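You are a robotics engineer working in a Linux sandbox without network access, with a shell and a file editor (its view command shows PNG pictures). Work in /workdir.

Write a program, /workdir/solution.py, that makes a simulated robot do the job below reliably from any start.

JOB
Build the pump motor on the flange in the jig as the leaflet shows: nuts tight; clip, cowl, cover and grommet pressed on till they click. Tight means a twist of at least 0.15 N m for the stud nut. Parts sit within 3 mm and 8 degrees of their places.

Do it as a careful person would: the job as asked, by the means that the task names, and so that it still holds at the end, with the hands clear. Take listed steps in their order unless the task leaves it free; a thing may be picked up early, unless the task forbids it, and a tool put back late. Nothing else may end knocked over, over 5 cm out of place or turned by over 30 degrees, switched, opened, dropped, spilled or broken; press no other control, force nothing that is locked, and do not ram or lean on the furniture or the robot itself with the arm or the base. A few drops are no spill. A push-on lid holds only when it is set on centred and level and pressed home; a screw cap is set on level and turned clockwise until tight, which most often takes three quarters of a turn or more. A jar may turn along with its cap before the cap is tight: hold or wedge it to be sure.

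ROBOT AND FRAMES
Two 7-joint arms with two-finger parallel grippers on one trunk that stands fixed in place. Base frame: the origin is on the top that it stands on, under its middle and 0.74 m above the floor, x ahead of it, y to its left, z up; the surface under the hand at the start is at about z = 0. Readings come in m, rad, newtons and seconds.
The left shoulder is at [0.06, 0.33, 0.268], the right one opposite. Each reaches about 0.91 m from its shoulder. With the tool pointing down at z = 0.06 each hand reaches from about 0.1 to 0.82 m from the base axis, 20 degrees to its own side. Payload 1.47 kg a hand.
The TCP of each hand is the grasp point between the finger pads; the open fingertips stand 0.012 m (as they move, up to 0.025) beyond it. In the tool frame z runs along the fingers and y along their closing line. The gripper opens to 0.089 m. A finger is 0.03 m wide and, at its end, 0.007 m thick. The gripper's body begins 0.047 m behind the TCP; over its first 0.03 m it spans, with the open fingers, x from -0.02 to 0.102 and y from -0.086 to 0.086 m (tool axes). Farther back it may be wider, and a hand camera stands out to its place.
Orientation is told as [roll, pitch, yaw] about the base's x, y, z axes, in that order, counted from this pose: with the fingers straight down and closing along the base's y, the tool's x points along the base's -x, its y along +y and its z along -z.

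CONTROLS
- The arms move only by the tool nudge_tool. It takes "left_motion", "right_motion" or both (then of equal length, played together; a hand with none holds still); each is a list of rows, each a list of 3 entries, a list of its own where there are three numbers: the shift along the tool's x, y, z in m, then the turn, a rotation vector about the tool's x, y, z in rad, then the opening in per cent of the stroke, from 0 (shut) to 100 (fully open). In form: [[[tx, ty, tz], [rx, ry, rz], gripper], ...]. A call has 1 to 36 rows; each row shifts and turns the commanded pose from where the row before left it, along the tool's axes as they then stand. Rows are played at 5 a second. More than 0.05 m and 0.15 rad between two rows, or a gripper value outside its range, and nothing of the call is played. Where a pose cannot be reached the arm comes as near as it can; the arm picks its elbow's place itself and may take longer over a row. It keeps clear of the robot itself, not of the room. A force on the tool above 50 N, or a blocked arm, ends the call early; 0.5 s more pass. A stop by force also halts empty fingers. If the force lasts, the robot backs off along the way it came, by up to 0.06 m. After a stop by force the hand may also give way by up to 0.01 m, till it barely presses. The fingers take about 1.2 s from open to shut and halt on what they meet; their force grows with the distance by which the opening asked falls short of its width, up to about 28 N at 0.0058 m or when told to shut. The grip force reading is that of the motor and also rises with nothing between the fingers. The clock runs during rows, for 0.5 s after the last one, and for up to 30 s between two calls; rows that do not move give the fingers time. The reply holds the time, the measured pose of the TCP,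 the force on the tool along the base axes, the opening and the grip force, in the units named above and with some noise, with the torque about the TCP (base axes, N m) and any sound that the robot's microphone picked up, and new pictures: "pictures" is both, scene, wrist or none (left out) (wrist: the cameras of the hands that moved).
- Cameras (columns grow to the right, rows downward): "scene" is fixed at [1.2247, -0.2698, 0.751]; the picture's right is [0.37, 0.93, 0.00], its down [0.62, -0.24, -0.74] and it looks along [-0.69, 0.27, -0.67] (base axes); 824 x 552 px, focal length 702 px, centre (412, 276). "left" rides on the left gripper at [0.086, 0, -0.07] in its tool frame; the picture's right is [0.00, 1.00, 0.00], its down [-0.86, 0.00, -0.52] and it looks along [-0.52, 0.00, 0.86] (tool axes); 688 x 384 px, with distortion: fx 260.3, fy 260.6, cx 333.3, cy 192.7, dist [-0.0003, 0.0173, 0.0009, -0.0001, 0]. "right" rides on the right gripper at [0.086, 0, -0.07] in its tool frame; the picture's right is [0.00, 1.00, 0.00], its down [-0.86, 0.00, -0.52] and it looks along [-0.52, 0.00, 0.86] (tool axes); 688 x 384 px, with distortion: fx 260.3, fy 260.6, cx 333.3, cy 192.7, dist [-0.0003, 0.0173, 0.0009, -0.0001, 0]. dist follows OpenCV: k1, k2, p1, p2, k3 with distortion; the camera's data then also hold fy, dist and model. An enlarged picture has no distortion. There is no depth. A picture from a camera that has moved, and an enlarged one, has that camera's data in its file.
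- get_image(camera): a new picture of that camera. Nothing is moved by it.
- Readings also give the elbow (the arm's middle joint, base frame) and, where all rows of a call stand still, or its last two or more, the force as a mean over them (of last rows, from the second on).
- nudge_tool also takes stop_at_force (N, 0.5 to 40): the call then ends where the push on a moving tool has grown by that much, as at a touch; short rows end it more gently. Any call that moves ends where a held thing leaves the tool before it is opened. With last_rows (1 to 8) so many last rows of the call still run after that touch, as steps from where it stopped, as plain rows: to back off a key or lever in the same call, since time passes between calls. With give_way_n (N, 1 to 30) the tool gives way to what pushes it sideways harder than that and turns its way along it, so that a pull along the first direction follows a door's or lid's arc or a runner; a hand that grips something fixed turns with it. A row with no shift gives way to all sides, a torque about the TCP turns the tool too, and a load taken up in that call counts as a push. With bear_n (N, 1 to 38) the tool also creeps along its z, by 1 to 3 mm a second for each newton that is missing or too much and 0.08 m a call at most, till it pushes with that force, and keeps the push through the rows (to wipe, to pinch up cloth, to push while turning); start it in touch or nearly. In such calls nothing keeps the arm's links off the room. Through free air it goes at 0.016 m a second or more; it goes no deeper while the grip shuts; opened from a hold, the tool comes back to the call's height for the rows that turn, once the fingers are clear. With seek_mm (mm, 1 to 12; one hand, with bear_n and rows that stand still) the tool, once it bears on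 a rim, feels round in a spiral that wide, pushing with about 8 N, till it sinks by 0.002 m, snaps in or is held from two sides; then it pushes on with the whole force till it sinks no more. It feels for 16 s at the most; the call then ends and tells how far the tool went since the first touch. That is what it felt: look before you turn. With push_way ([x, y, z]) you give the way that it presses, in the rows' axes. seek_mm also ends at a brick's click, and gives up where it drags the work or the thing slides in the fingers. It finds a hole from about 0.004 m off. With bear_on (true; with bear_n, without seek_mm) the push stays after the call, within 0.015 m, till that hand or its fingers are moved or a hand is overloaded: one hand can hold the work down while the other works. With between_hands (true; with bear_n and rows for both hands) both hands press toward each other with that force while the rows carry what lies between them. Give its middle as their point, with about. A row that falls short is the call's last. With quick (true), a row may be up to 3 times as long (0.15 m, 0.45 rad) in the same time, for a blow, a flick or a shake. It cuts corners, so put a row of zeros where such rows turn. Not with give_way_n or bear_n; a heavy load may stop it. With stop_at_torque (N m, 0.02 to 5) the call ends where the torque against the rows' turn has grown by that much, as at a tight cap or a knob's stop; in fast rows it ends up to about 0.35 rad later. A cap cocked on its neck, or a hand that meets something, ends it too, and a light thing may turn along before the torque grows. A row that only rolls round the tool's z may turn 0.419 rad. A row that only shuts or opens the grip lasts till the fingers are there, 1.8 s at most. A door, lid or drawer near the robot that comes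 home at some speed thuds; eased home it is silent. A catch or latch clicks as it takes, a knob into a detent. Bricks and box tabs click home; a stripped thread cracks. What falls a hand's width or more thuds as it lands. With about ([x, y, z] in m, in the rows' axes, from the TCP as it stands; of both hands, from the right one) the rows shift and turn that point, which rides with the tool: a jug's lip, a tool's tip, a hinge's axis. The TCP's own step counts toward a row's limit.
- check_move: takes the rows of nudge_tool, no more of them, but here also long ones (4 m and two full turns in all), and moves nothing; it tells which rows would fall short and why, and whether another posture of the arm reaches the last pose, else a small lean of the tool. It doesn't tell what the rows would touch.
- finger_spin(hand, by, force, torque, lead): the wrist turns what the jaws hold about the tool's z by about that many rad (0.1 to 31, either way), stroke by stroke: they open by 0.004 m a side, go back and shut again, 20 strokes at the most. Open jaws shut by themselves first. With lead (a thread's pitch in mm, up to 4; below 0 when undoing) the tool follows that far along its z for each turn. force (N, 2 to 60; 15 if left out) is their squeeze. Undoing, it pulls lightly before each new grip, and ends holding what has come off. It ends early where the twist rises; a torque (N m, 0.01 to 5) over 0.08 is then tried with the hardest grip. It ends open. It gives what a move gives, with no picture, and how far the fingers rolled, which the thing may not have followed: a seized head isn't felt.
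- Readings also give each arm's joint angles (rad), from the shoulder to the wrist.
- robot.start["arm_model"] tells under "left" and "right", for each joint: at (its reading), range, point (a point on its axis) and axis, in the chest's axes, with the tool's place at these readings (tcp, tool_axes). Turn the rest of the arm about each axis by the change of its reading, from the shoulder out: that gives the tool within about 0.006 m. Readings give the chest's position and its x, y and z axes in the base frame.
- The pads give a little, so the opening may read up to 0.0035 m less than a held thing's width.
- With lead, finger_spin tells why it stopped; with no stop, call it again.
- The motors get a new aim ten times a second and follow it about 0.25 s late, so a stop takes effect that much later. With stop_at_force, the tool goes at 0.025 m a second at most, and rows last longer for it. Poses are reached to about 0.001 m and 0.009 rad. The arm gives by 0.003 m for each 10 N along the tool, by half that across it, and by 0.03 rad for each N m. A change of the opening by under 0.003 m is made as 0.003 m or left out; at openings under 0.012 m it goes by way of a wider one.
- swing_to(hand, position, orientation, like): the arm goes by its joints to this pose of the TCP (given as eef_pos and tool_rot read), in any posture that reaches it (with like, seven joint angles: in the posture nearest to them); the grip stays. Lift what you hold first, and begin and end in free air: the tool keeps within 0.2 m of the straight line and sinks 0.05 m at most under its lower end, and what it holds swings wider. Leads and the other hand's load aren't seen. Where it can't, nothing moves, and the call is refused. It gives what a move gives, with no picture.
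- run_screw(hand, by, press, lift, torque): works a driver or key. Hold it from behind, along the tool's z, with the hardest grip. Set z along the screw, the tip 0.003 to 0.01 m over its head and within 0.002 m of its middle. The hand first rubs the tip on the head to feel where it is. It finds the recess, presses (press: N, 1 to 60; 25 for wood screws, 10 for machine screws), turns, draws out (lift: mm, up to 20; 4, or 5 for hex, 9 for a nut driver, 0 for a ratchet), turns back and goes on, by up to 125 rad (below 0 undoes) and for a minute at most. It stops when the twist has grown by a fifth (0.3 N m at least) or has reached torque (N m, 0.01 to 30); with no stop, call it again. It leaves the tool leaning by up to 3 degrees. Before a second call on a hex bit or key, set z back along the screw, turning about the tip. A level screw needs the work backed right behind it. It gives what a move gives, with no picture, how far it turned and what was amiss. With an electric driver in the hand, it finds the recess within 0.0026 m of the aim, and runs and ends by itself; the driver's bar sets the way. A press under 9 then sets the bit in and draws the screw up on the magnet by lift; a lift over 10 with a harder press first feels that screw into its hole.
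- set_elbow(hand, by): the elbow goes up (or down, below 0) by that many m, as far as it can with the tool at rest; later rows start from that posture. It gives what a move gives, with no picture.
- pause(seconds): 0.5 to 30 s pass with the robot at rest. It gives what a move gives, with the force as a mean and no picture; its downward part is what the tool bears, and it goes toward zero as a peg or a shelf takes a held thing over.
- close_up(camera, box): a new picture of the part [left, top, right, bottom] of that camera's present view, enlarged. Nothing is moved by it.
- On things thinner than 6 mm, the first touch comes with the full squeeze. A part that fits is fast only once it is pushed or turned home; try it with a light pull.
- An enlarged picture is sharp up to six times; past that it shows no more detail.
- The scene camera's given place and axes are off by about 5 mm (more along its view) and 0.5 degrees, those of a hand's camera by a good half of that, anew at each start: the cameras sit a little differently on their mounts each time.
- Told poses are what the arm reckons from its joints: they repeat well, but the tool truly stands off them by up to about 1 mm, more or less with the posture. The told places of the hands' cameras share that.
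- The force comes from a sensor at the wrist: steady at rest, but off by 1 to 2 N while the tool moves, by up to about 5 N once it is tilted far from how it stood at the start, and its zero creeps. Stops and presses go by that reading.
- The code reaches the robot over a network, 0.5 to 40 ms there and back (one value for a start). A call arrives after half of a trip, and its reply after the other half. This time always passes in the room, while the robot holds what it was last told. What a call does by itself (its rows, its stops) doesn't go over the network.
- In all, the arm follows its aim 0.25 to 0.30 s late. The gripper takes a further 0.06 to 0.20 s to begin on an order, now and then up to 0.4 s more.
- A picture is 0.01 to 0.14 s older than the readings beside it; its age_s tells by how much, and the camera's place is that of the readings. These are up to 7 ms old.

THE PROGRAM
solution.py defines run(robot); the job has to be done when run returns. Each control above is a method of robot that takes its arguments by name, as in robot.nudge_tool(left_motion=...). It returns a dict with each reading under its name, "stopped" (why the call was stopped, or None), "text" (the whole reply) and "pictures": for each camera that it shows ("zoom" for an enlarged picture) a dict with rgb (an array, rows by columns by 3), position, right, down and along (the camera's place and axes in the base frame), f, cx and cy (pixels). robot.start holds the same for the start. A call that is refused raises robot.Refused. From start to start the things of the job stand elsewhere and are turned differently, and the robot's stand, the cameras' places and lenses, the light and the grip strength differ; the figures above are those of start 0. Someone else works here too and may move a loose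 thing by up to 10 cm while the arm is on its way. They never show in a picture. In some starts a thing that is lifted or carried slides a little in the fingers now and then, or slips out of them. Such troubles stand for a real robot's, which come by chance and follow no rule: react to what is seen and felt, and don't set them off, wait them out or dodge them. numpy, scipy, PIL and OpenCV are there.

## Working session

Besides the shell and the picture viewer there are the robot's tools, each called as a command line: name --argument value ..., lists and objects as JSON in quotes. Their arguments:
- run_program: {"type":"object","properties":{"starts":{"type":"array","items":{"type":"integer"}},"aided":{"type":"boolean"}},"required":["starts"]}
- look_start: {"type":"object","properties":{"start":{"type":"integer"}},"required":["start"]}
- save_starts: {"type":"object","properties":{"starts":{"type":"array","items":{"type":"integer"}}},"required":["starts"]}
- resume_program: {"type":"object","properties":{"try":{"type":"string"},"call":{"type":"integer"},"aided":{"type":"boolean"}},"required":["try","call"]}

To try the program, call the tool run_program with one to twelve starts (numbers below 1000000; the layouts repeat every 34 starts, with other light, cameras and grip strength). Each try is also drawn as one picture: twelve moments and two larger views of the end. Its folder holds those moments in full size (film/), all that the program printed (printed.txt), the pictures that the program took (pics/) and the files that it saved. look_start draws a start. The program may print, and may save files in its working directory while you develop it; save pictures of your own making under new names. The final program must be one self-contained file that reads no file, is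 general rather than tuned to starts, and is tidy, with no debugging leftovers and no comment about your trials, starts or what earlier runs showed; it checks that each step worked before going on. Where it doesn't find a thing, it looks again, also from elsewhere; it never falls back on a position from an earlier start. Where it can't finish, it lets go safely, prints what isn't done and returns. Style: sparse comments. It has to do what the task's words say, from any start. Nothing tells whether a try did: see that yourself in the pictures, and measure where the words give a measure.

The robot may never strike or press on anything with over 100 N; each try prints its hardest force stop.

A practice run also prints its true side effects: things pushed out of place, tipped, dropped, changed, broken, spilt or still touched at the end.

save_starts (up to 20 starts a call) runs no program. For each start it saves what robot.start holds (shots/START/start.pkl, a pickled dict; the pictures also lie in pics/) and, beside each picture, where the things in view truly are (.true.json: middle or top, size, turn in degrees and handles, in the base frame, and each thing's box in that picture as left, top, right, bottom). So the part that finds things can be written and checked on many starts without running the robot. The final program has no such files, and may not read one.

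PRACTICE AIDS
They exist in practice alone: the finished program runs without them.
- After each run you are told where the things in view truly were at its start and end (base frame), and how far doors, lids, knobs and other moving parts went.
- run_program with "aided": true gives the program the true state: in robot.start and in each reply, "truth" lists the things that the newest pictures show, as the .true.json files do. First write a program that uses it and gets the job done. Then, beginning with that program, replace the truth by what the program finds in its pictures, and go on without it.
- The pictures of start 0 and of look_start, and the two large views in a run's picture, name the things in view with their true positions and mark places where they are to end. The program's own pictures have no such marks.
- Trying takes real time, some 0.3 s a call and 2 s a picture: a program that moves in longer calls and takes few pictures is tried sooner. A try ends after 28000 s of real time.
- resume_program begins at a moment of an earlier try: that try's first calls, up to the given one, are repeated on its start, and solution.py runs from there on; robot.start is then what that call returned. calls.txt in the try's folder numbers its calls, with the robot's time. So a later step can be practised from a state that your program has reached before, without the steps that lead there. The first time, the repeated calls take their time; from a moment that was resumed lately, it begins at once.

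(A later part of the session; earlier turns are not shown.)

```bash
cd /workdir && ls -la . src dev && cat src/10_geom.py
```

```text
.:
total 44
drwxr-xr-x  8 agent agent 4096 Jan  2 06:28 .
drwxr-xr-x 22 root  root  4096 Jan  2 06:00 ..
drwxr-xr-x  2 agent agent 4096 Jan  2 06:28 dev
drwxr-xr-x  2 agent agent 4096 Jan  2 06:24 pics
drwxr-xr-x  8 agent agent 4096 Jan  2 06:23 runs
drwxr-xr-x 22 agent agent 4096 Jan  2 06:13 shots
-rw-r--r--  1 agent agent 5478 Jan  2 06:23 solution.py
drwxr-xr-x  2 agent agent 4096 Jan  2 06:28 src
drwxr-xr-x  3 agent agent 4096 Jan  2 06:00 start0

dev:
total 60
drwxr-xr-x 2 agent agent 4096 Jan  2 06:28 .
drwxr-xr-x 8 agent agent 4096 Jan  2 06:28 ..
-rw-r--r-- 1 agent agent 2200 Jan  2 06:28 col.py
-rw-r--r-- 1 agent agent 1091 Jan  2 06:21 common.py
-rw-r--r-- 1 agent agent  670 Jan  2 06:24 d7.py
-rw-r--r-- 1 agent agent 3584 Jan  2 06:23 exp_base.py
-rw-r--r-- 1 agent agent 1987 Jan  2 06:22 f1.py
-rw-r--r-- 1 agent agent 1477 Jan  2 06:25 f2.py
-rw-r--r-- 1 agent agent 3533 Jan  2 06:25 f3.py
-rw-r--r-- 1 agent agent 3827 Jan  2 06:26 f4.py
-rw-r--r-- 1 agent agent  659 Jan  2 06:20 mont.py
-rw-r--r-- 1 agent agent 1020 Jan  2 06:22 p1.json
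-rw-r--r-- 1 agent agent 1251 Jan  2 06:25 p2.json
-rw-r--r-- 1 agent agent 4789 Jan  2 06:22 shapefit.py

src:
total 24
drwxr-xr-x 2 agent agent 4096 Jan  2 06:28 .
drwxr-xr-x 8 agent agent 4096 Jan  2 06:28 ..
-rw-r--r-- 1 agent agent 6052 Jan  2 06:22 10_geom.py
-rw-r--r-- 1 agent agent 6161 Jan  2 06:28 20_shapes.py
import cv2
import numpy as np
from scipy.spatial.transform import Rotation

MM = 0.001
DOWN = np.diag([-1.0, 1.0, -1.0])
UP = np.array([0.0, 0.0, 1.0])


# ---------------------------------------------------------------- geometry

def turn(vector):
    return cv2.Rodrigues(np.array(vector, float))[0]


def turn_vector(matrix):
    return Rotation.from_matrix(matrix).as_rotvec()


def frame(place=(0, 0, 0), axes=None):
    pose = np.eye(4)
    pose[:3, 3] = place
    if axes is not None:
        pose[:3, :3] = axes
    return pose


def level(x=0.0, y=0.0, z=0.0, yaw=0.0):
    return frame((x, y, z), turn((0, 0, yaw)))


def inverse(pose):
    return frame(-pose[:3, :3].T @ pose[:3, 3], pose[:3, :3].T)


def carry(pose, points):
    return np.asarray(points) @ pose[:3, :3].T + pose[:3, 3]


def shifted(pose, by):
    return frame(pose[:3, 3] + by, pose[:3, :3])


def stepped(pose, step):
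    """The pose shifted along and turned about its own axes."""
    return pose @ frame(step[:3], turn(step[3:]))


def yaw_of(pose):
    return np.arctan2(pose[1, 0] - pose[0, 1], pose[0, 0] + pose[1, 1])


def lean_of(pose):
    return np.arccos(np.clip(pose[2, 2], -1, 1))


def wrap(angle, period=2 * np.pi):
    return (angle + period / 2) % period - period / 2


def norm(vectors):
    return np.linalg.norm(vectors, axis=-1)


def unit(vectors):
    return vectors / np.maximum(norm(vectors), 1e-12)[..., None]


class Shape:
    """Tubes and boxes with the edges that show on them; sizes are given in mm."""

    def __init__(self):
        self.tubes, self.boxes, self.drums = [], [], []
        self.points, self.tangents = np.zeros((0, 3)), np.zeros((0, 3))

    def tube(self, outer, inner, low, high, colour=None, at=(0, 0)):
        self.tubes.append((np.array([*at, outer, inner, low, high]) * MM, colour))
        return self

    def box(self, x, y, z, colour=None):
        self.boxes.append((np.sort(np.array([x, y, z]).T, axis=0) * MM, colour))
        return self

    def edge(self, points, tangents):
        self.points = np.vstack([self.points, points * MM])
        self.tangents = np.vstack([self.tangents, np.broadcast_to(tangents, points.shape)])
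        return self

    def ring(self, radius, z, at=(0, 0), count=48):
        a = (np.arange(count) + 0.5) * 2 * np.pi / count
        points = np.c_[at[0] + radius * np.cos(a), at[1] + radius * np.sin(a), np.full(count, z)]
        return self.edge(points, np.c_[-np.sin(a), np.cos(a), 0 * a])

    def line(self, a, b, count=12):
        a, b = np.array(a, float), np.array(b, float)
        return self.edge(a + np.outer(np.linspace(0.08, 0.92, count), b - a), unit(b - a))

    def rectangle(self, x, y, z, count=12):
        corners = [(x[0], y[0], z), (x[1], y[0], z), (x[1], y[1], z), (x[0], y[1], z)]
        for i in range(4):
            self.line(corners[i - 1], corners[i], count)
        return self

    def drum(self, radius, low, high, at=(0, 0), count=8):
        """A cylinder whose two outlines move with the viewpoint."""
        self.drums.append((np.array(at) * MM, radius * MM, np.linspace(low, high, count + 2)[1:-1] * MM))
        return self

    def edges(self, eye):
        points, tangents = [self.points], [self.tangents]
        for at, radius, heights in self.drums:
            way = eye[:2] - at
            spread = np.arccos(min(1.0, radius / max(norm(way), 1e-9)))
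            for a in np.arctan2(way[1], way[0]) + np.array([spread, -spread]):
                foot = at + radius * np.array([np.cos(a), np.sin(a)])
                points.append(np.c_[np.tile(foot, (len(heights), 1)), heights])
                tangents.append(np.tile(UP, (len(heights), 1)))
        return np.vstack(points), np.vstack(tangents)

    def cast(self, eye, ways, slack=0.0):
        """For rays eye + t * way: t of the first hit on each solid, made smaller by slack."""
        ways = np.where(np.abs(ways) < 1e-12, 1e-12, ways)
        hits = []
        for (x, y, outer, inner, low, high), _ in self.tubes:
            ends = (np.array([[low + slack], [high - slack]]) - eye[2]) / ways[:, 2]
            off = eye[:2] - (x, y)
            square = (ways[:, :2] ** 2).sum(1)
            middle = -(ways[:, :2] @ off) / square
            miss = off @ off - middle ** 2 * square
            half = np.sqrt(np.maximum((outer - slack) ** 2 - miss, 0) / square)
            near, far = np.maximum(ends.min(0), middle - half), np.minimum(ends.max(0), middle + half)
            if inner:
                half = np.sqrt(np.maximum((inner + slack) ** 2 - miss, 0) / square)
                near = np.where(np.abs(near - middle) < half, middle + half, near)
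            hits.append(np.where((near < far) & (far > 0), near, np.inf))
        for corners, _ in self.boxes:
            a, b = (corners[0] + slack - eye) / ways, (corners[1] - slack - eye) / ways
            near, far = np.minimum(a, b).max(1), np.maximum(a, b).min(1)
            hits.append(np.where((near < far) & (far > 0), near, np.inf))
        return np.array(hits).reshape(-1, len(ways))

    def hides(self, pose, eye, points, slack):
        back = inverse(pose)
        eye = carry(back, eye)
        return (self.cast(eye, carry(back, points) - eye, slack) < 1).any(0)

    def distance(self, points):
        """Distance of points, in the shape's own frame, from its solids."""
        best = np.full(points.shape[:-1], np.inf)
        for (x, y, outer, inner, low, high), _ in self.tubes:
            r = np.hypot(points[..., 0] - x, points[..., 1] - y)
            across = np.maximum(r - outer, inner - r) if inner else r - outer
            along = np.maximum(low - points[..., 2], points[..., 2] - high)
            gap = np.hypot(np.maximum(across, 0), np.maximum(along, 0)) + np.minimum(np.maximum(across, along), 0)
            best = np.minimum(best, gap)
        for corners, _ in self.boxes:
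            out = np.maximum(corners[0] - points, points - corners[1])
            best = np.minimum(best, norm(np.maximum(out, 0)) + np.minimum(out.max(-1), 0))
        return best
```

```bash
cd /workdir && cat src/20_shapes.py && cat dev/common.py && cat dev/exp_base.py
```

```text
# ---------------------------------------------------------------- the things, each on its own foot

FLANGE = 42
STUDS = ((46, 0), (-46, 0), (0, 46))
BOX_Y = -54.8


def ring_shape(outer, mouth, low, high, colour):
    shape = Shape().tube(outer, mouth - 0.8, low, high, colour).drum(outer, low, high)
    return shape.ring(outer, high).ring(mouth, high, count=32).ring(outer, low)


def jig_shape():
    shape = Shape().box((-75, 75), (-75, 75), (0, 6), "plate").rectangle((-75, 75), (-75, 75), 0)
    shape.box((-55, 55), (-55, 55), (34, FLANGE), "steel").rectangle((-55, 55), (-55, 55), FLANGE - 0.2, 24)
    shape.tube(26.5, 23.4, FLANGE, 46, "steel").tube(16.9, 13.4, FLANGE, 46, "steel")
    for a in (-1, 1):
        for b in (-1, 1):
            shape.box((a * 34, a * 63), (b * 34, b * 63), (6, 41), "beige")
            shape.line((a * 63.1, b * 35, 40.8), (a * 63.1, b * 62, 40.8), 6)
            shape.line((a * 35, b * 63.1, 40.8), (a * 62, b * 63.1, 40.8), 6)
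    for at in STUDS:
        shape.tube(3, 0, FLANGE, 123.4, None, at).drum(2.8, 50, 104, at, 12).ring(2, 123.4, at, 12)
    return shape


def bearing_shape():
    shape = Shape().tube(13, 10.7, 0, 8, "steel").tube(10.7, 7.25, 0, 8, "orange").tube(7.25, 5, 0, 8, "steel")
    shape.tube(12, 6, 0, 7.5).drum(13, 0.7, 7.3)
    return shape.ring(10.71, 8).ring(7.26, 8).ring(12.5, 8).ring(5.83, 8, count=32).ring(13, 0.4, count=32)


def stator_shape():
    shape = Shape().tube(30, 26.1, 0, 60, "teal").ring(30.05, 60, count=80).ring(26.14, 60, count=80)
    shape.tube(31, 26.1, 3, 56, "teal").ring(30.05, 0).tube(26.1, 17, 10, 48, "black")
    shape.tube(23.7, 20.8, 48, 53.8, "copper").ring(20.84, 53.8).ring(23.7, 53.8)
    shape.box((-11, 11), (-42, -29), (4, 38), "teal").box((-22.5, 22.5), (-68, -41.6), (0, 20), "teal")
    for x in ((-22.5, -20), (1, 4), (20, 22.5)):
        shape.box(x, (-68, -41.6), (0, 50), "teal")
    for y in ((-68, -65.4), (-44.2, -41.6)):
        shape.box((-22.5, 22.5), y, (0, 50), "teal")
    shape.rectangle((-22.5, 22.5), (-68, -41.6), 50).rectangle((-22.5, 22.5), (-68, -41.6), 0, 8)
    shape.rectangle((-20, 1), (-65.4, -44.2), 50, 8).rectangle((4, 20), (-65.4, -44.2), 50, 8)
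    for a in (-1, 1):
        at = (a * 46, 0)
        shape.tube(9, 3.6, 24, 34, "teal", at).box((a * 29, a * 41), (-7, 7), (24, 34), "teal")
        shape.ring(9, 33.9, at, 24).ring(9, 24.1, at, 16).ring(4.67, 33.9, at, 24)
    return shape


def rotor_shape():
    shape = Shape().tube(4.8, 0, 0, 132, "steel").tube(16, 0, 42, 76, "ribbed").tube(14.8, 0, 76, 78.2, "steel")
    shape.tube(7, 0, 37, 81, "steel").drum(4.78, 2, 36).drum(4.78, 84, 130, count=14).drum(16.2, 42, 76, count=12)
    return shape.ring(16, 42).ring(15, 78.2).ring(7, 81, count=24).ring(3.8, 132, count=24).ring(4.8, 131, count=24)


def shield_shape():
    shape = Shape().tube(26, 5.7, 0, 20, "steel").tube(27.2, 5.7, 6, 18, "steel").tube(30, 5.7, 6, 12, "steel")
    shape.ring(30.05, 12, count=64).ring(26.03, 20, count=80).ring(5.68, 20, count=32).ring(27.25, 18)
    shape.box((29, 41), (-7, 7), (6, 12), "steel").box((-41, -29), (-7, 7), (6, 12), "steel")
    shape.box((-7, 7), (29, 41), (6, 12), "steel")
    for at in STUDS:
        shape.tube(9, 3.6, 6, 12, "steel", at).ring(9.03, 12, at, 32).ring(4.6, 12, at, 24).ring(9.03, 6.2, at, 16)
    return shape


def fan_shape():
    shape = Shape().tube(24.5, 5, 0, 2, "white").tube(9, 5, 0, 12, "white").tube(24, 5, 0, 11, "white")
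    return shape.ring(9.05, 12, count=64).ring(6.1, 12).ring(24.5, 2, count=80).ring(24.5, 0)


def cowl_shape():
    shape = Shape().tube(30, 0, 0, 43, "black").tube(28, 0, 0, 46, "black").drum(30, 0, 43, count=16)
    return shape.ring(30, 0, count=80).ring(30, 43, count=64).ring(28, 46, count=80)


def capacitor_shape():
    shape = Shape().tube(10, 0, 0, 37, "white").tube(10.25, 0, 25.8, 31.9, "blue").tube(8.5, 0, 0, 37.4, "black")
    shape.drum(10.1, 2, 36).ring(8.57, 37.3).ring(10.2, 36.9).ring(10.1, 1)
    return shape.ring(10.25, 25.8).ring(10.25, 31.9)


def connector_shape():
    shape = Shape().box((-7, 7), (-10, 10), (0, 35), "green")
    shape.rectangle((-6.8, 6.8), (-9.7, 9.7), 34.7).rectangle((-6.8, 6.8), (-9.7, 9.7), 1.1)
    for a in (-1, 1):
        shape.tube(2.7, 0, 35, 37.6, "steel", (0, a * 4.8)).ring(2.7, 37.6, (0, a * 4.8), 12)
        shape.line((a * 6.7, -9.7, 1), (a * 6.7, -9.7, 35), 8).line((a * 6.7, 9.7, 1), (a * 6.7, 9.7, 35), 8)
    return shape


def cover_shape():
    shape = Shape().box((-25.6, 25.6), (-16.5, 16.5), (0, 19), "black").tube(8.4, 4.9, 19, 25, "black")
    shape.rectangle((-25.4, 25.4), (-16.2, 16.2), 18.9, 20).rectangle((-25.6, 25.6), (-16.6, 16.6), 0, 20)
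    for a in (-1, 1):
        shape.line((a * 25.6, -16.5, 0), (a * 25.6, -16.5, 19), 5).line((a * 25.6, 16.5, 0), (a * 25.6, 16.5, 19), 5)
    return shape.ring(8.4, 24.8, count=32).ring(5.7, 24.8, count=32)


def cap_shape(radius, low, shoulder, crown, high, colour):
    shape = Shape().tube(radius, 0, low, shoulder, colour).tube(crown, 0, low, high, colour)
    return shape.drum(radius, low, shoulder).ring(radius, shoulder).ring(crown, high).ring(radius, low)


def holder_shape(plate, thick, radius, bore, high):
    x, y = (-plate[0] / 2, plate[0] / 2), (-plate[1] / 2, plate[1] / 2)
    shape = Shape().box(x, y, (0, thick), "beige").tube(radius, bore, 0, high, "beige")
    return shape.rectangle(x, y, thick).ring(radius, high).ring(bore, high, count=24)


SHAPES = {
    "jig": jig_shape(),
    "stator": stator_shape(),
    "cowl": cowl_shape(),
    "shield": shield_shape(),
    "rotor": rotor_shape(),
    "stand": holder_shape((52, 44), 6, 13, 6, 32),
    "fan": fan_shape(),
    "cover": cover_shape(),
    "socket": holder_shape((42, 32), 2, 8.5, 5.5, 8),
    "capacitor": capacitor_shape(),
    "connector": connector_shape(),
    "bearing": bearing_shape(),
    "nut": ring_shape(11.1, 4.13, 3.8, 14, "brass").tube(7, 3.3, 0, 4),
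    "clip": cap_shape(9, 0, 11, 8.1, 12, "red"),
    "seal": ring_shape(10, 5.85, 0, 8, "black"),
    "spacer": ring_shape(9, 5.9, 0, 8, "brass"),
    "grommet": cap_shape(9, 5, 13, 6.1, 16.2, "grey").tube(4.7, 0, 0, 6),
}


import pickle, json, numpy as np, glob, cv2
np.set_printoptions(precision=4,suppress=True,linewidth=200)
def start(i): return pickle.load(open(f'/workdir/shots/{i}/start.pkl','rb'))
def truth(i):
    th={}
    for c in ['scene','left','right']:
        for t in json.load(open(f'/workdir/shots/{i}/pics/000_{c}.true.json'))['things']:
            th[(t['name'],tuple(t['centre']))]=t
    return list(th.values())
def loadpic(path):
    d=json.load(open(path+'.json'))
    for k in ('position','right','down','along'): d[k]=np.array(d[k])
    d['rgb']=cv2.imread(path+'.png')[:,:,::-1].copy()
    return d
def ray(p,u,v):
    d=p['right']*(u-p['cx'])/p['f']+p['down']*(v-p['cy'])/p.get('fy',p['f'])+p['along']; return p['position'],d/np.linalg.norm(d)
def tri(obs):
    A=np.zeros((3,3));b=np.zeros(3)
    for p,u,v in obs:
        c,d=ray(p,u,v); M=np.eye(3)-np.outer(d,d); A+=M; b+=M@c
    return np.linalg.solve(A,b)
def onz(p,u,v,z=0):
    c,d=ray(p,u,v); return c+d*(z-c[2])/d[2]
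def zooms(run): return [loadpic(f[:-4]) for f in sorted(glob.glob(f'/workdir/runs/{run}/pics/*zoom.png'))]
import numpy as np, cv2, pickle, time, json
from scipy.spatial.transform import Rotation as Rot
np.set_printoptions(precision=4,suppress=True,linewidth=200)
DOWN=np.diag([-1.,1,-1])
def rz(a): return Rot.from_rotvec([0,0,a]).as_matrix()
def rv(v): return Rot.from_rotvec(v).as_matrix()
def logr(R): return Rot.from_matrix(R).as_rotvec()
class H:
    def __init__(s,robot,side):
        s.r=robot; s.side=side; s.last=robot.start; s.g=100; s.log=[]
    def take(s,r): s.last=r; s.log.append({k:v for k,v in r.items() if k!='pictures'}); return r
    @property
    def p(s): return np.array(s.last[s.side+'_eef_pos'])
    @property
    def R(s): return Rot.from_euler('xyz',s.last[s.side+'_tool_rot']).as_matrix()@DOWN
    @property
    def q(s): return np.array(s.last[s.side+'_joint angles'])
    def rows(s,rows,**k):
        return s.take(s.r.nudge_tool(**{s.side+'_motion':rows},**k))
    def move(s,p,R=None,g=None,step=0.04,**k):
        if g is not None: s.g=g
        p0,R0=s.p,s.R
        R=R0 if R is None else R
        w=logr(R0.T@R); d=np.array(p)-p0
        n=max(1,int(np.ceil(max(np.linalg.norm(d)/step,np.linalg.norm(w)/0.14))))
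        rows=[[(((R0@rv(w*i/n)).T@d)/n).tolist(),(w/n).tolist(),s.g] for i in range(n)]
        for i in range(0,n,36): r=s.rows(rows[i:i+36],**k)
        return r
    def cam(s):
        return s.p+s.R@np.array([.086,0,-.07]), s.R@np.array([[0,1,0],[-.855,0,-.5185],[-.5185,0,.855]]).T
    def zoom(s,P,rad):
        c,A=s.cam(); x=A.T@(np.array(P)-c); u=333.3+260.3*x[0]/x[2]; v=192.7+260.6*x[1]/x[2]
        h=max(32,260*rad/x[2]); w=h*688/384
        u=np.clip(u,w,688-w); v=np.clip(v,h,384-h)
        return s.r.close_up(camera=s.side,box=[int(u-w),int(v-h),int(u+w),int(v+h)])
def skew(a): return np.array([[0,-a[2],a[1]],[a[2],0,-a[0]],[-a[1],a[0],0]])
class Kin:
    def __init__(s,start,side):
        m=start['arm_model'][side]; c=np.array(start['chest position'])
        s.at=np.array(m['at']); s.lim=np.array(m['range']); s.P=np.array(m['point'])+c; s.A=np.array(m['axis']); s.A/=np.linalg.norm(s.A,axis=1)[:,None]
        s.tcp=np.array(m['tcp'])+c; s.R0=Rot.from_matrix(np.array(m['tool_axes']).T).as_matrix(); s.sg=s.A[0,2]
    def fk(s,q):
        R=np.eye(3); t=np.zeros(3); P=[];A=[]
        for i in range(7):
            P.append(R@s.P[i]+t); A.append(R@s.A[i])
            K=skew(s.A[i]); d=q[i]-s.at[i]; Q=np.eye(3)+np.sin(d)*K+(1-np.cos(d))*K@K
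            t=t+R@(s.P[i]-Q@s.P[i]); R=R@Q
        return R@s.tcp+t,R@s.R0,np.array(P),np.array(A)
    def ik(s,p,R,q=None):
        if q is None:
            az=np.arctan2(p[1]-s.P[0,1],p[0]-s.P[0,0]); q=np.array([s.sg*az,0,0,1.4,0,1.4,0])
            _,R1,_,A=s.fk(q); 
            x=R[:,0]; q[6]=np.clip(np.arctan2(np.cross(R1[:,0],x)@A[6],R1[:,0]@x),-3,3)
        q=np.array(q,float)
        for it in range(100):
            p1,R1,P,A=s.fk(q); e=np.r_[p-p1,.3*logr(R@R1.T)]
            if np.linalg.norm(e)<1e-5: return q
            J=np.vstack([np.cross(A,p1-P).T,.3*A.T]); J[:,2]=0
            d=J.T@np.linalg.solve(J@J.T+1e-4*np.eye(6),e); q=np.clip(q+d*min(1,.4/abs(d).max()),s.lim[:,0]+.02,s.lim[:,1]-.02)
        return None
def swing(h,p,R):
    k=Kin(h.r.start,h.side); q=k.ik(np.array(p),R)
    if q is None: print('no ik',p); return False
    try: h.take(h.r.swing_to(hand=h.side,position=list(map(float,p)),orientation=Rot.from_matrix(R@DOWN).as_euler('xyz').tolist(),like=q.tolist()))
    except h.r.Refused as e: print('refused',p,e); return False
    print('swing',h.last['time_s'],(h.p-p)*1000,logr(h.R@R.T),h.q-q,h.last['stopped'])
    return True
```

View /workdir/start0/pics/000_scene.png

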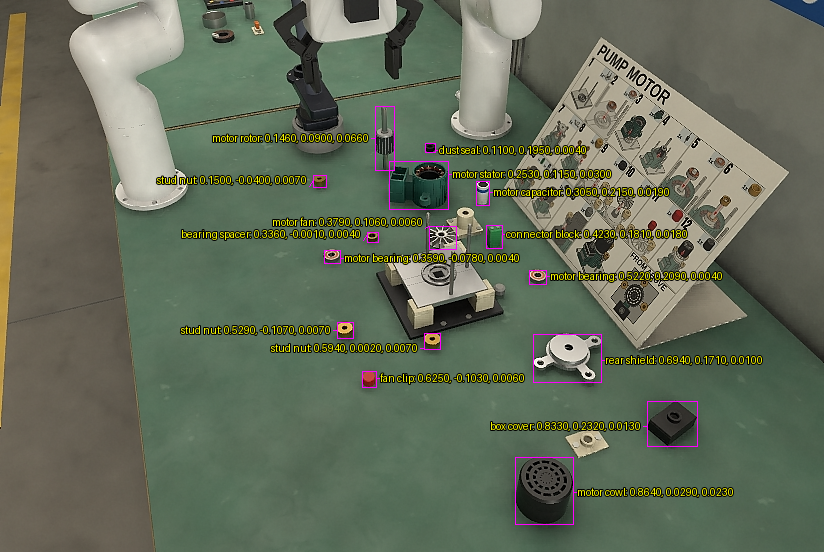

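View /workdir/pics/leaflet.png

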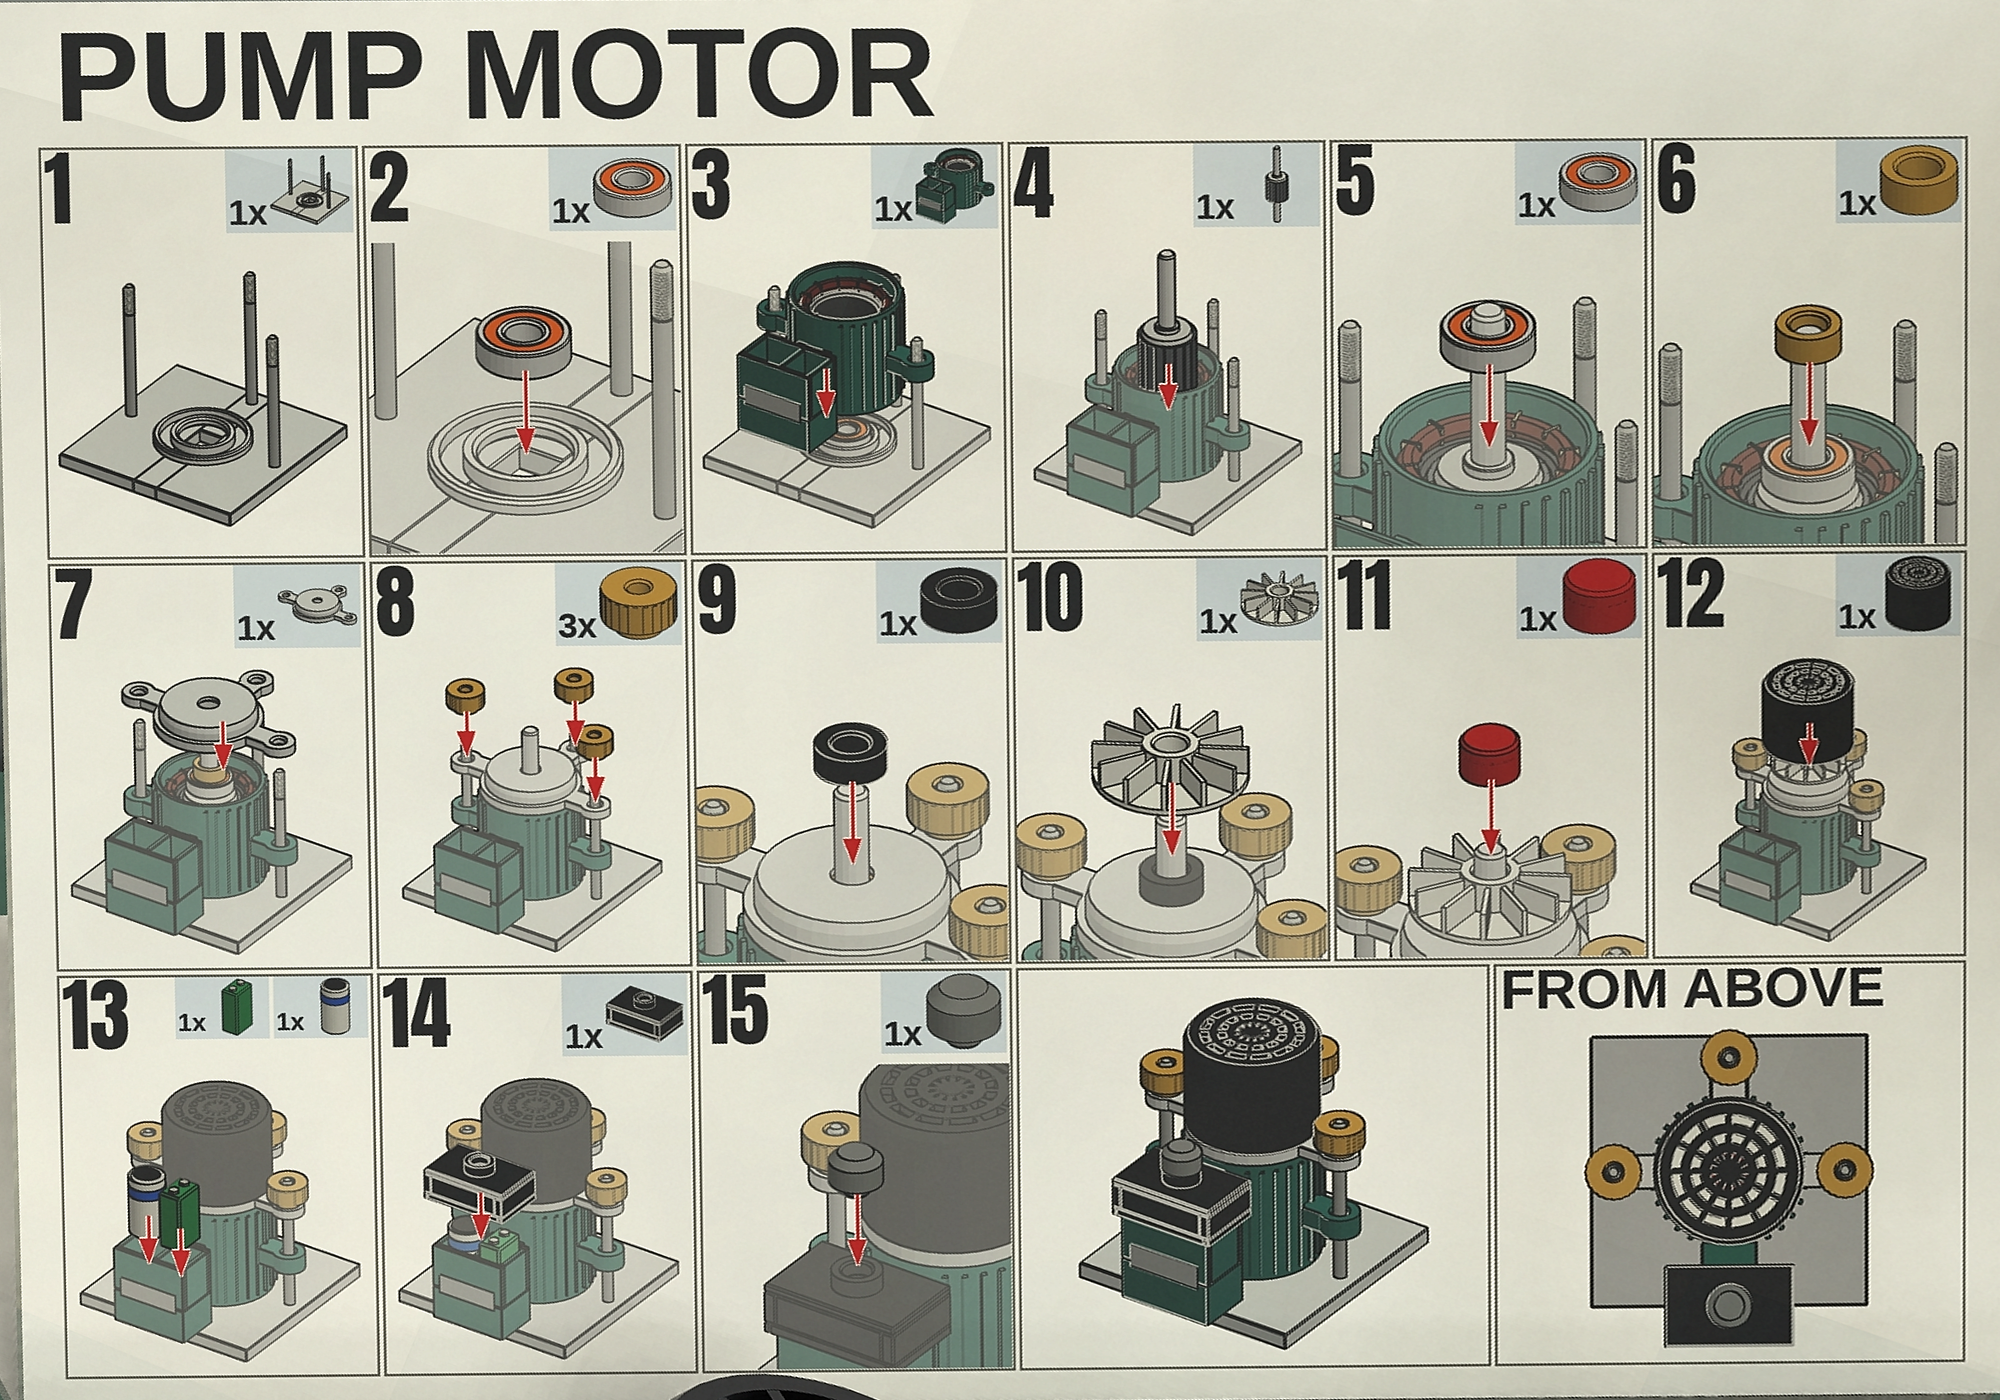

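```bash
cd /workdir && cat dev/shapefit.py dev/col.py dev/mont.py && ls pics runs runs/* | head -100
```

```text
import sys; sys.path.insert(0,'/workdir/dev')
from common import *
exec(open('/workdir/src/10_geom.py').read())
class V:
    def __init__(s,p,hand=0):
        s.rgb=p['rgb']; s.f=p['f']; s.c=np.array([p['cx'],p['cy']])-.5; s.hand=hand
        s.told=frame(p['position'],Rotation.from_matrix(np.c_[p['right'],p['down'],p['along']]).as_matrix())
        s.im=cv2.GaussianBlur(np.sqrt(s.rgb.astype(np.float32)/255),(0,0),.8); s.shift=np.zeros(2)
    def proj(s,P,cam):
        x=carry(inverse(cam),P); return x[:,:2]/x[:,2:]*s.f+s.c
def samp(im,uv):
    sh=uv.shape[:-1]; uv=uv.reshape(len(uv),-1,2).astype(np.float32)
    return cv2.remap(im,uv[...,0],uv[...,1],cv2.INTER_LINEAR,borderMode=cv2.BORDER_REPLICATE).reshape(*sh,-1)
def profile(v,uv,n,reach):
    s=np.arange(-reach-1,reach+1.01,.5); t=np.c_[-n[:,1],n[:,0]]
    g=uv[:,None,None]+s[None,:,None,None]*n[:,None,None]+np.array([-2,0,2.])[None,None,:,None]*t[:,None,None]
    I=samp(v.im,g).mean(2); return s[1:-1],norm(I[:,2:]-I[:,:-2])
def find(v,uv,n,reach):
    s,g=profile(v,uv,n,reach)
    pk=(g[:,1:-1]>=g[:,:-2])&(g[:,1:-1]>g[:,2:])&(g[:,1:-1]>.006)
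    sc=np.where(pk,np.sqrt(g[:,1:-1])*np.exp(-.5*(s[1:-1]/(reach*.6))**2),0); k=sc.argmax(1)+1; i=np.arange(len(k))
    a,b,c=g[i,k-1],g[i,k],g[i,k+1]
    return s[k]+.25*(a-c)/np.minimum(a-2*b+c,-1e-9),np.where(sc.max(1)>0,b,0)
def cam_of(v,P): return stepped(v.told,np.array([P.get(f'c{v.hand}_{i}',0) for i in range(6)])*np.array([MM,MM,MM,MM*5,MM*5,MM*5]))
def pose_of(P,n): return level(P[n+'.x']*MM,P[n+'.y']*MM,P.get(n+'.z',0)*MM,np.radians(P.get(n+'.a',0)))@frame(axes=turn(np.radians([P.get(n+'.rx',0),P.get(n+'.ry',0),0])))
def geom(v,n,fn,P):
    sh=fn(P); T=pose_of(P,n); cam=cam_of(v,P); p,t=sh.edges(carry(inverse(T),cam[:3,3]))
    return sh,T,cam,carry(T,p),t@T[:3,:3].T
def visible(v,n,fn,P):
    sh,T,cam,p,t=geom(v,n,fn,P); uv=v.proj(p,cam); d=unit(v.proj(p+1e-4*t,cam)-uv)
    ok=~sh.hides(T,cam[:3,3],p,.25*MM)&(uv>5).all(1)&(uv<np.array(v.rgb.shape[1::-1])-5).all(1)
    return ok,uv,np.c_[-d[:,1],d[:,0]]
def coarse(v,n,fn,P,R=25):
    ok,uv,nn=visible(v,n,fn,P); uv,nn=uv[ok],nn[ok]
    im=cv2.GaussianBlur(v.im,(0,0),1); G=np.dstack([cv2.Sobel(im,-1,1,0)/8,cv2.Sobel(im,-1,0,1)/8])
    d=np.mgrid[-R:R+1,-R:R+1].reshape(2,-1).T; g=samp(G[...,:4].copy(),uv[:,None]+d[None]); g2=samp(G[...,2:].copy(),uv[:,None]+d[None])
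    e=norm(g[...,:3]*nn[:,0,None,None]+g2[...,1:]*nn[:,1,None,None]); e=(e/(e+.01)).mean(0)
    return d[e.argmax()]
def fit(terms,P,free,reaches=(6,4,3,2,2),R=0,prior=None,verbose=True):
    P=dict(P); P0=dict(P); shifts=[coarse(*t,P,R) if R else np.zeros(2) for t in terms]
    for it,reach in enumerate(reaches):
        obs=[]
        for t,sf in zip(terms,shifts):
            ok,uv,nn=visible(*t,P); uv=uv[ok]+(sf if it==0 else 0); nn=nn[ok]
            s,g=find(t[0],uv,nn,reach); obs.append((ok,uv+s[:,None]*nn,nn,g/(g+.02)))
        def res(P,only=None):
            out=[]
            for k,(t,(ok,q,nn,w)) in enumerate(zip(terms,obs)):
                if only and (('.' in only and only.split('.')[0]!=t[1])): out.append(base[k]); continue
                _,_,cam,p,_=geom(*t,P); out.append(((t[0].proj(p[ok],cam)-q)*nn).sum(1))
            return out
        w0=np.concatenate([o[3] for o in obs]); base=res(P); r=np.concatenate(base)
        J=np.array([(np.concatenate(res({**P,k:P.get(k,0)+.01},k))-r)/.01 for k in free]).T
        d=np.zeros(len(free)); dp=np.array([P.get(k,0)-P0.get(k,0) for k in free])
        for j in range(8):
            e=r+J@d; sc=max(reach/4,.6)*(4 if it==0 and j<2 else 1); w=w0/(1+(e/sc)**2)**2 if j else w0
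            H=J.T@(J*w[:,None])+.05*np.eye(len(free)); d=np.linalg.solve(H,-J.T@(w*r)-.05*dp)
        for k,x in zip(free,d): P[k]=P.get(k,0)+x
    if verbose:
        sd=np.sqrt(np.diag(np.linalg.inv(H)))*.5
        print('rms',np.sqrt((w*e*e).sum()/w.sum()),'inl',(abs(e[w0>0])<1).mean()); print('  '.join(f'{k}={P[k]:.2f}'+(f'±{s:.1f}' if s>.15 else '') for k,s in zip(free,sd)))
    return P
def overlay(t,P,K=1):
    v=t[0]; ok,uv,nn=visible(*t,P); im=cv2.resize((255*(v.rgb[:,:,::-1]/255.)**.7).astype(np.uint8),None,fx=K,fy=K,interpolation=cv2.INTER_CUBIC)
    for q in uv[ok]: cv2.circle(im,tuple(int(x) for x in np.round(((q+.5)*K-.5)*16)),14,(255,0,255),-1,cv2.LINE_AA,4)
    return im
def rect(v,P,T,z,half,res=.2):
    g=np.mgrid[half:-half:-res,-half:half:res]; p=np.c_[g[1].ravel(),g[0].ravel(),np.full(g[0].size,z)]*MM
    uv=v.proj(carry(T,p),cam_of(v,P)).reshape(*g[0].shape,2)
    im=samp(v.rgb,uv)[:,:,::-1]; im=(255*(im/255.)**.7).astype(np.uint8)
    for k in range(-int(half//10)*10,int(half)+1,10):
        c=int(round((k+half)/res)); im[::4,min(c,im.shape[1]-1)]=(255,0,255); im[min(c,im.shape[0]-1),::4]=(255,0,255)
    return im
from mont import mont
from common import *
for f in ('10_geom','20_shapes'): exec(open(f'/workdir/src/{f}.py').read())
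NM={'motor bearing':'bearing','motor stator':'stator','motor rotor':'rotor','bearing spacer':'spacer','rear shield':'shield','dust seal':'seal','motor fan':'fan','motor capacitor':'capacitor','connector block':'connector','stud nut':'nut','fan clip':'clip','motor cowl':'cowl','box cover':'cover'}
def tpose(t):
    n=NM[t['name']]; T=level(*t['centre'][:2],0,np.radians(t['yaw']))
    return n,T@level(0,{'stator':.0185,'shield':-.0125}.get(n,0))
def bench(rgb):
    c=rgb[::4,::4].reshape(-1,3).astype(float)+4; l=np.log(c); ok=(l[:,1]-l[:,0]>.17)&(l[:,1]-l[:,2]>.03)&(l[:,1]-l[:,0]<.8)
    return np.median(l[ok],0),ok.mean()
if __name__=='__main__':
    S={}
    for i in range(20):
        p=start(i)['pictures']['scene']; b,fr=bench(p['rgb']); L=np.log(p['rgb']+4.)-b
        print(i,np.exp(b).round(),(b[[0,2]]-b[1]).round(2),round(fr,2),[ (np.exp(bench(start(i)['pictures'][c]['rgb'])[0]).round()) for c in ('left','right') if i])
        for t in json.load(open(f'/workdir/shots/{i}/pics/000_scene.true.json'))['things']:
            n,T=tpose(t); x0,y0,x1,y1=t['box']; A=np.c_[p['right'],p['down'],p['along']]
            x=(np.array(t['centre'])-p['position'])@A; uv=x[:2]/x[2]*p['f']+[p['cx'],p['cy']]; off=np.array([x0+x1,y0+y1])/2-uv
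            v,u=np.mgrid[max(y0,0):min(y1,551),max(x0,0):min(x1,823)].reshape(2,-1)
            d=np.c_[(u+.5-off[0]-p['cx'])/p['f'],(v+.5-off[1]-p['cy'])/p['f'],np.ones(len(u))]@A.T
            B=inverse(T); e=carry(B,p['position']); w=d@B[:3,:3].T; sh=SHAPES[n]; h=sh.cast(e,w); k=h.argmin(0); tt=h.min(0)
            sol=sh.tubes+sh.boxes
            for j,(g,c) in enumerate(sol):
                m=(k==j)&np.isfinite(tt); top=(e[2]+tt[m]*w[m,2])>g.ravel()[-1]-1e-5
                for nm,mm in ((f'{c} top',top),(f'{c} side',~top)):
                    if c and mm.sum()>5: S.setdefault(nm,[]).append(np.median(L[v[m][mm],u[m][mm]],0))
    for k in sorted(S):
        a=np.array(S[k]); f=np.c_[a[:,0]-a[:,1],a[:,2]-a[:,1],a[:,1]]
        print(k.ljust(12),len(f),np.median(f,0).round(2),np.percentile(f,10,0).round(2),np.percentile(f,90,0).round(2))
import sys,cv2,numpy as np
def mont(files,out,cols=2,scale=1,gain=1):
    ims=[cv2.imread(f) if isinstance(f,str) else f for f in files]
    h=max(i.shape[0] for i in ims); w=max(i.shape[1] for i in ims)
    rows=(len(ims)+cols-1)//cols
    o=np.zeros((rows*h,cols*w,3),np.uint8)
    for k,i in enumerate(ims): o[k//cols*h:k//cols*h+i.shape[0],k%cols*w:k%cols*w+i.shape[1]]=i
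    if gain!=1: o=(255*(o/255.)**(1/gain)).astype(np.uint8)
    if scale!=1: o=cv2.resize(o,None,fx=scale,fy=scale,interpolation=cv2.INTER_AREA)
    cv2.imwrite(out,o)
if __name__=='__main__':
    mont(sys.argv[5:],sys.argv[1],int(sys.argv[2]),float(sys.argv[3]),float(sys.argv[4]))
pics:
a.png
a2.png
b.png
b2.png
leaflet.png
m0.png
m1.png
m2.png
m3.png
m4.png

runs:
001_start0
003_start0
004_start5
005_start4
006_start4
007_start4

runs/001_start0:
calls.txt
film
film.png
pics
printed.txt
solution.py

runs/003_start0:
calls.txt
film
film.png
pics
printed.txt
solution.py

runs/004_start5:
calls.txt
film
film.png
pics
printed.txt
solution.py

runs/005_start4:
calls.txt
film
film.png
pics
printed.txt
solution.py

runs/006_start4:
calls.txt
film
film.png
pics
printed.txt
solution.py

runs/007_start4:
calls.txt
film
film.png
pics
printed.txt
solution.py
```

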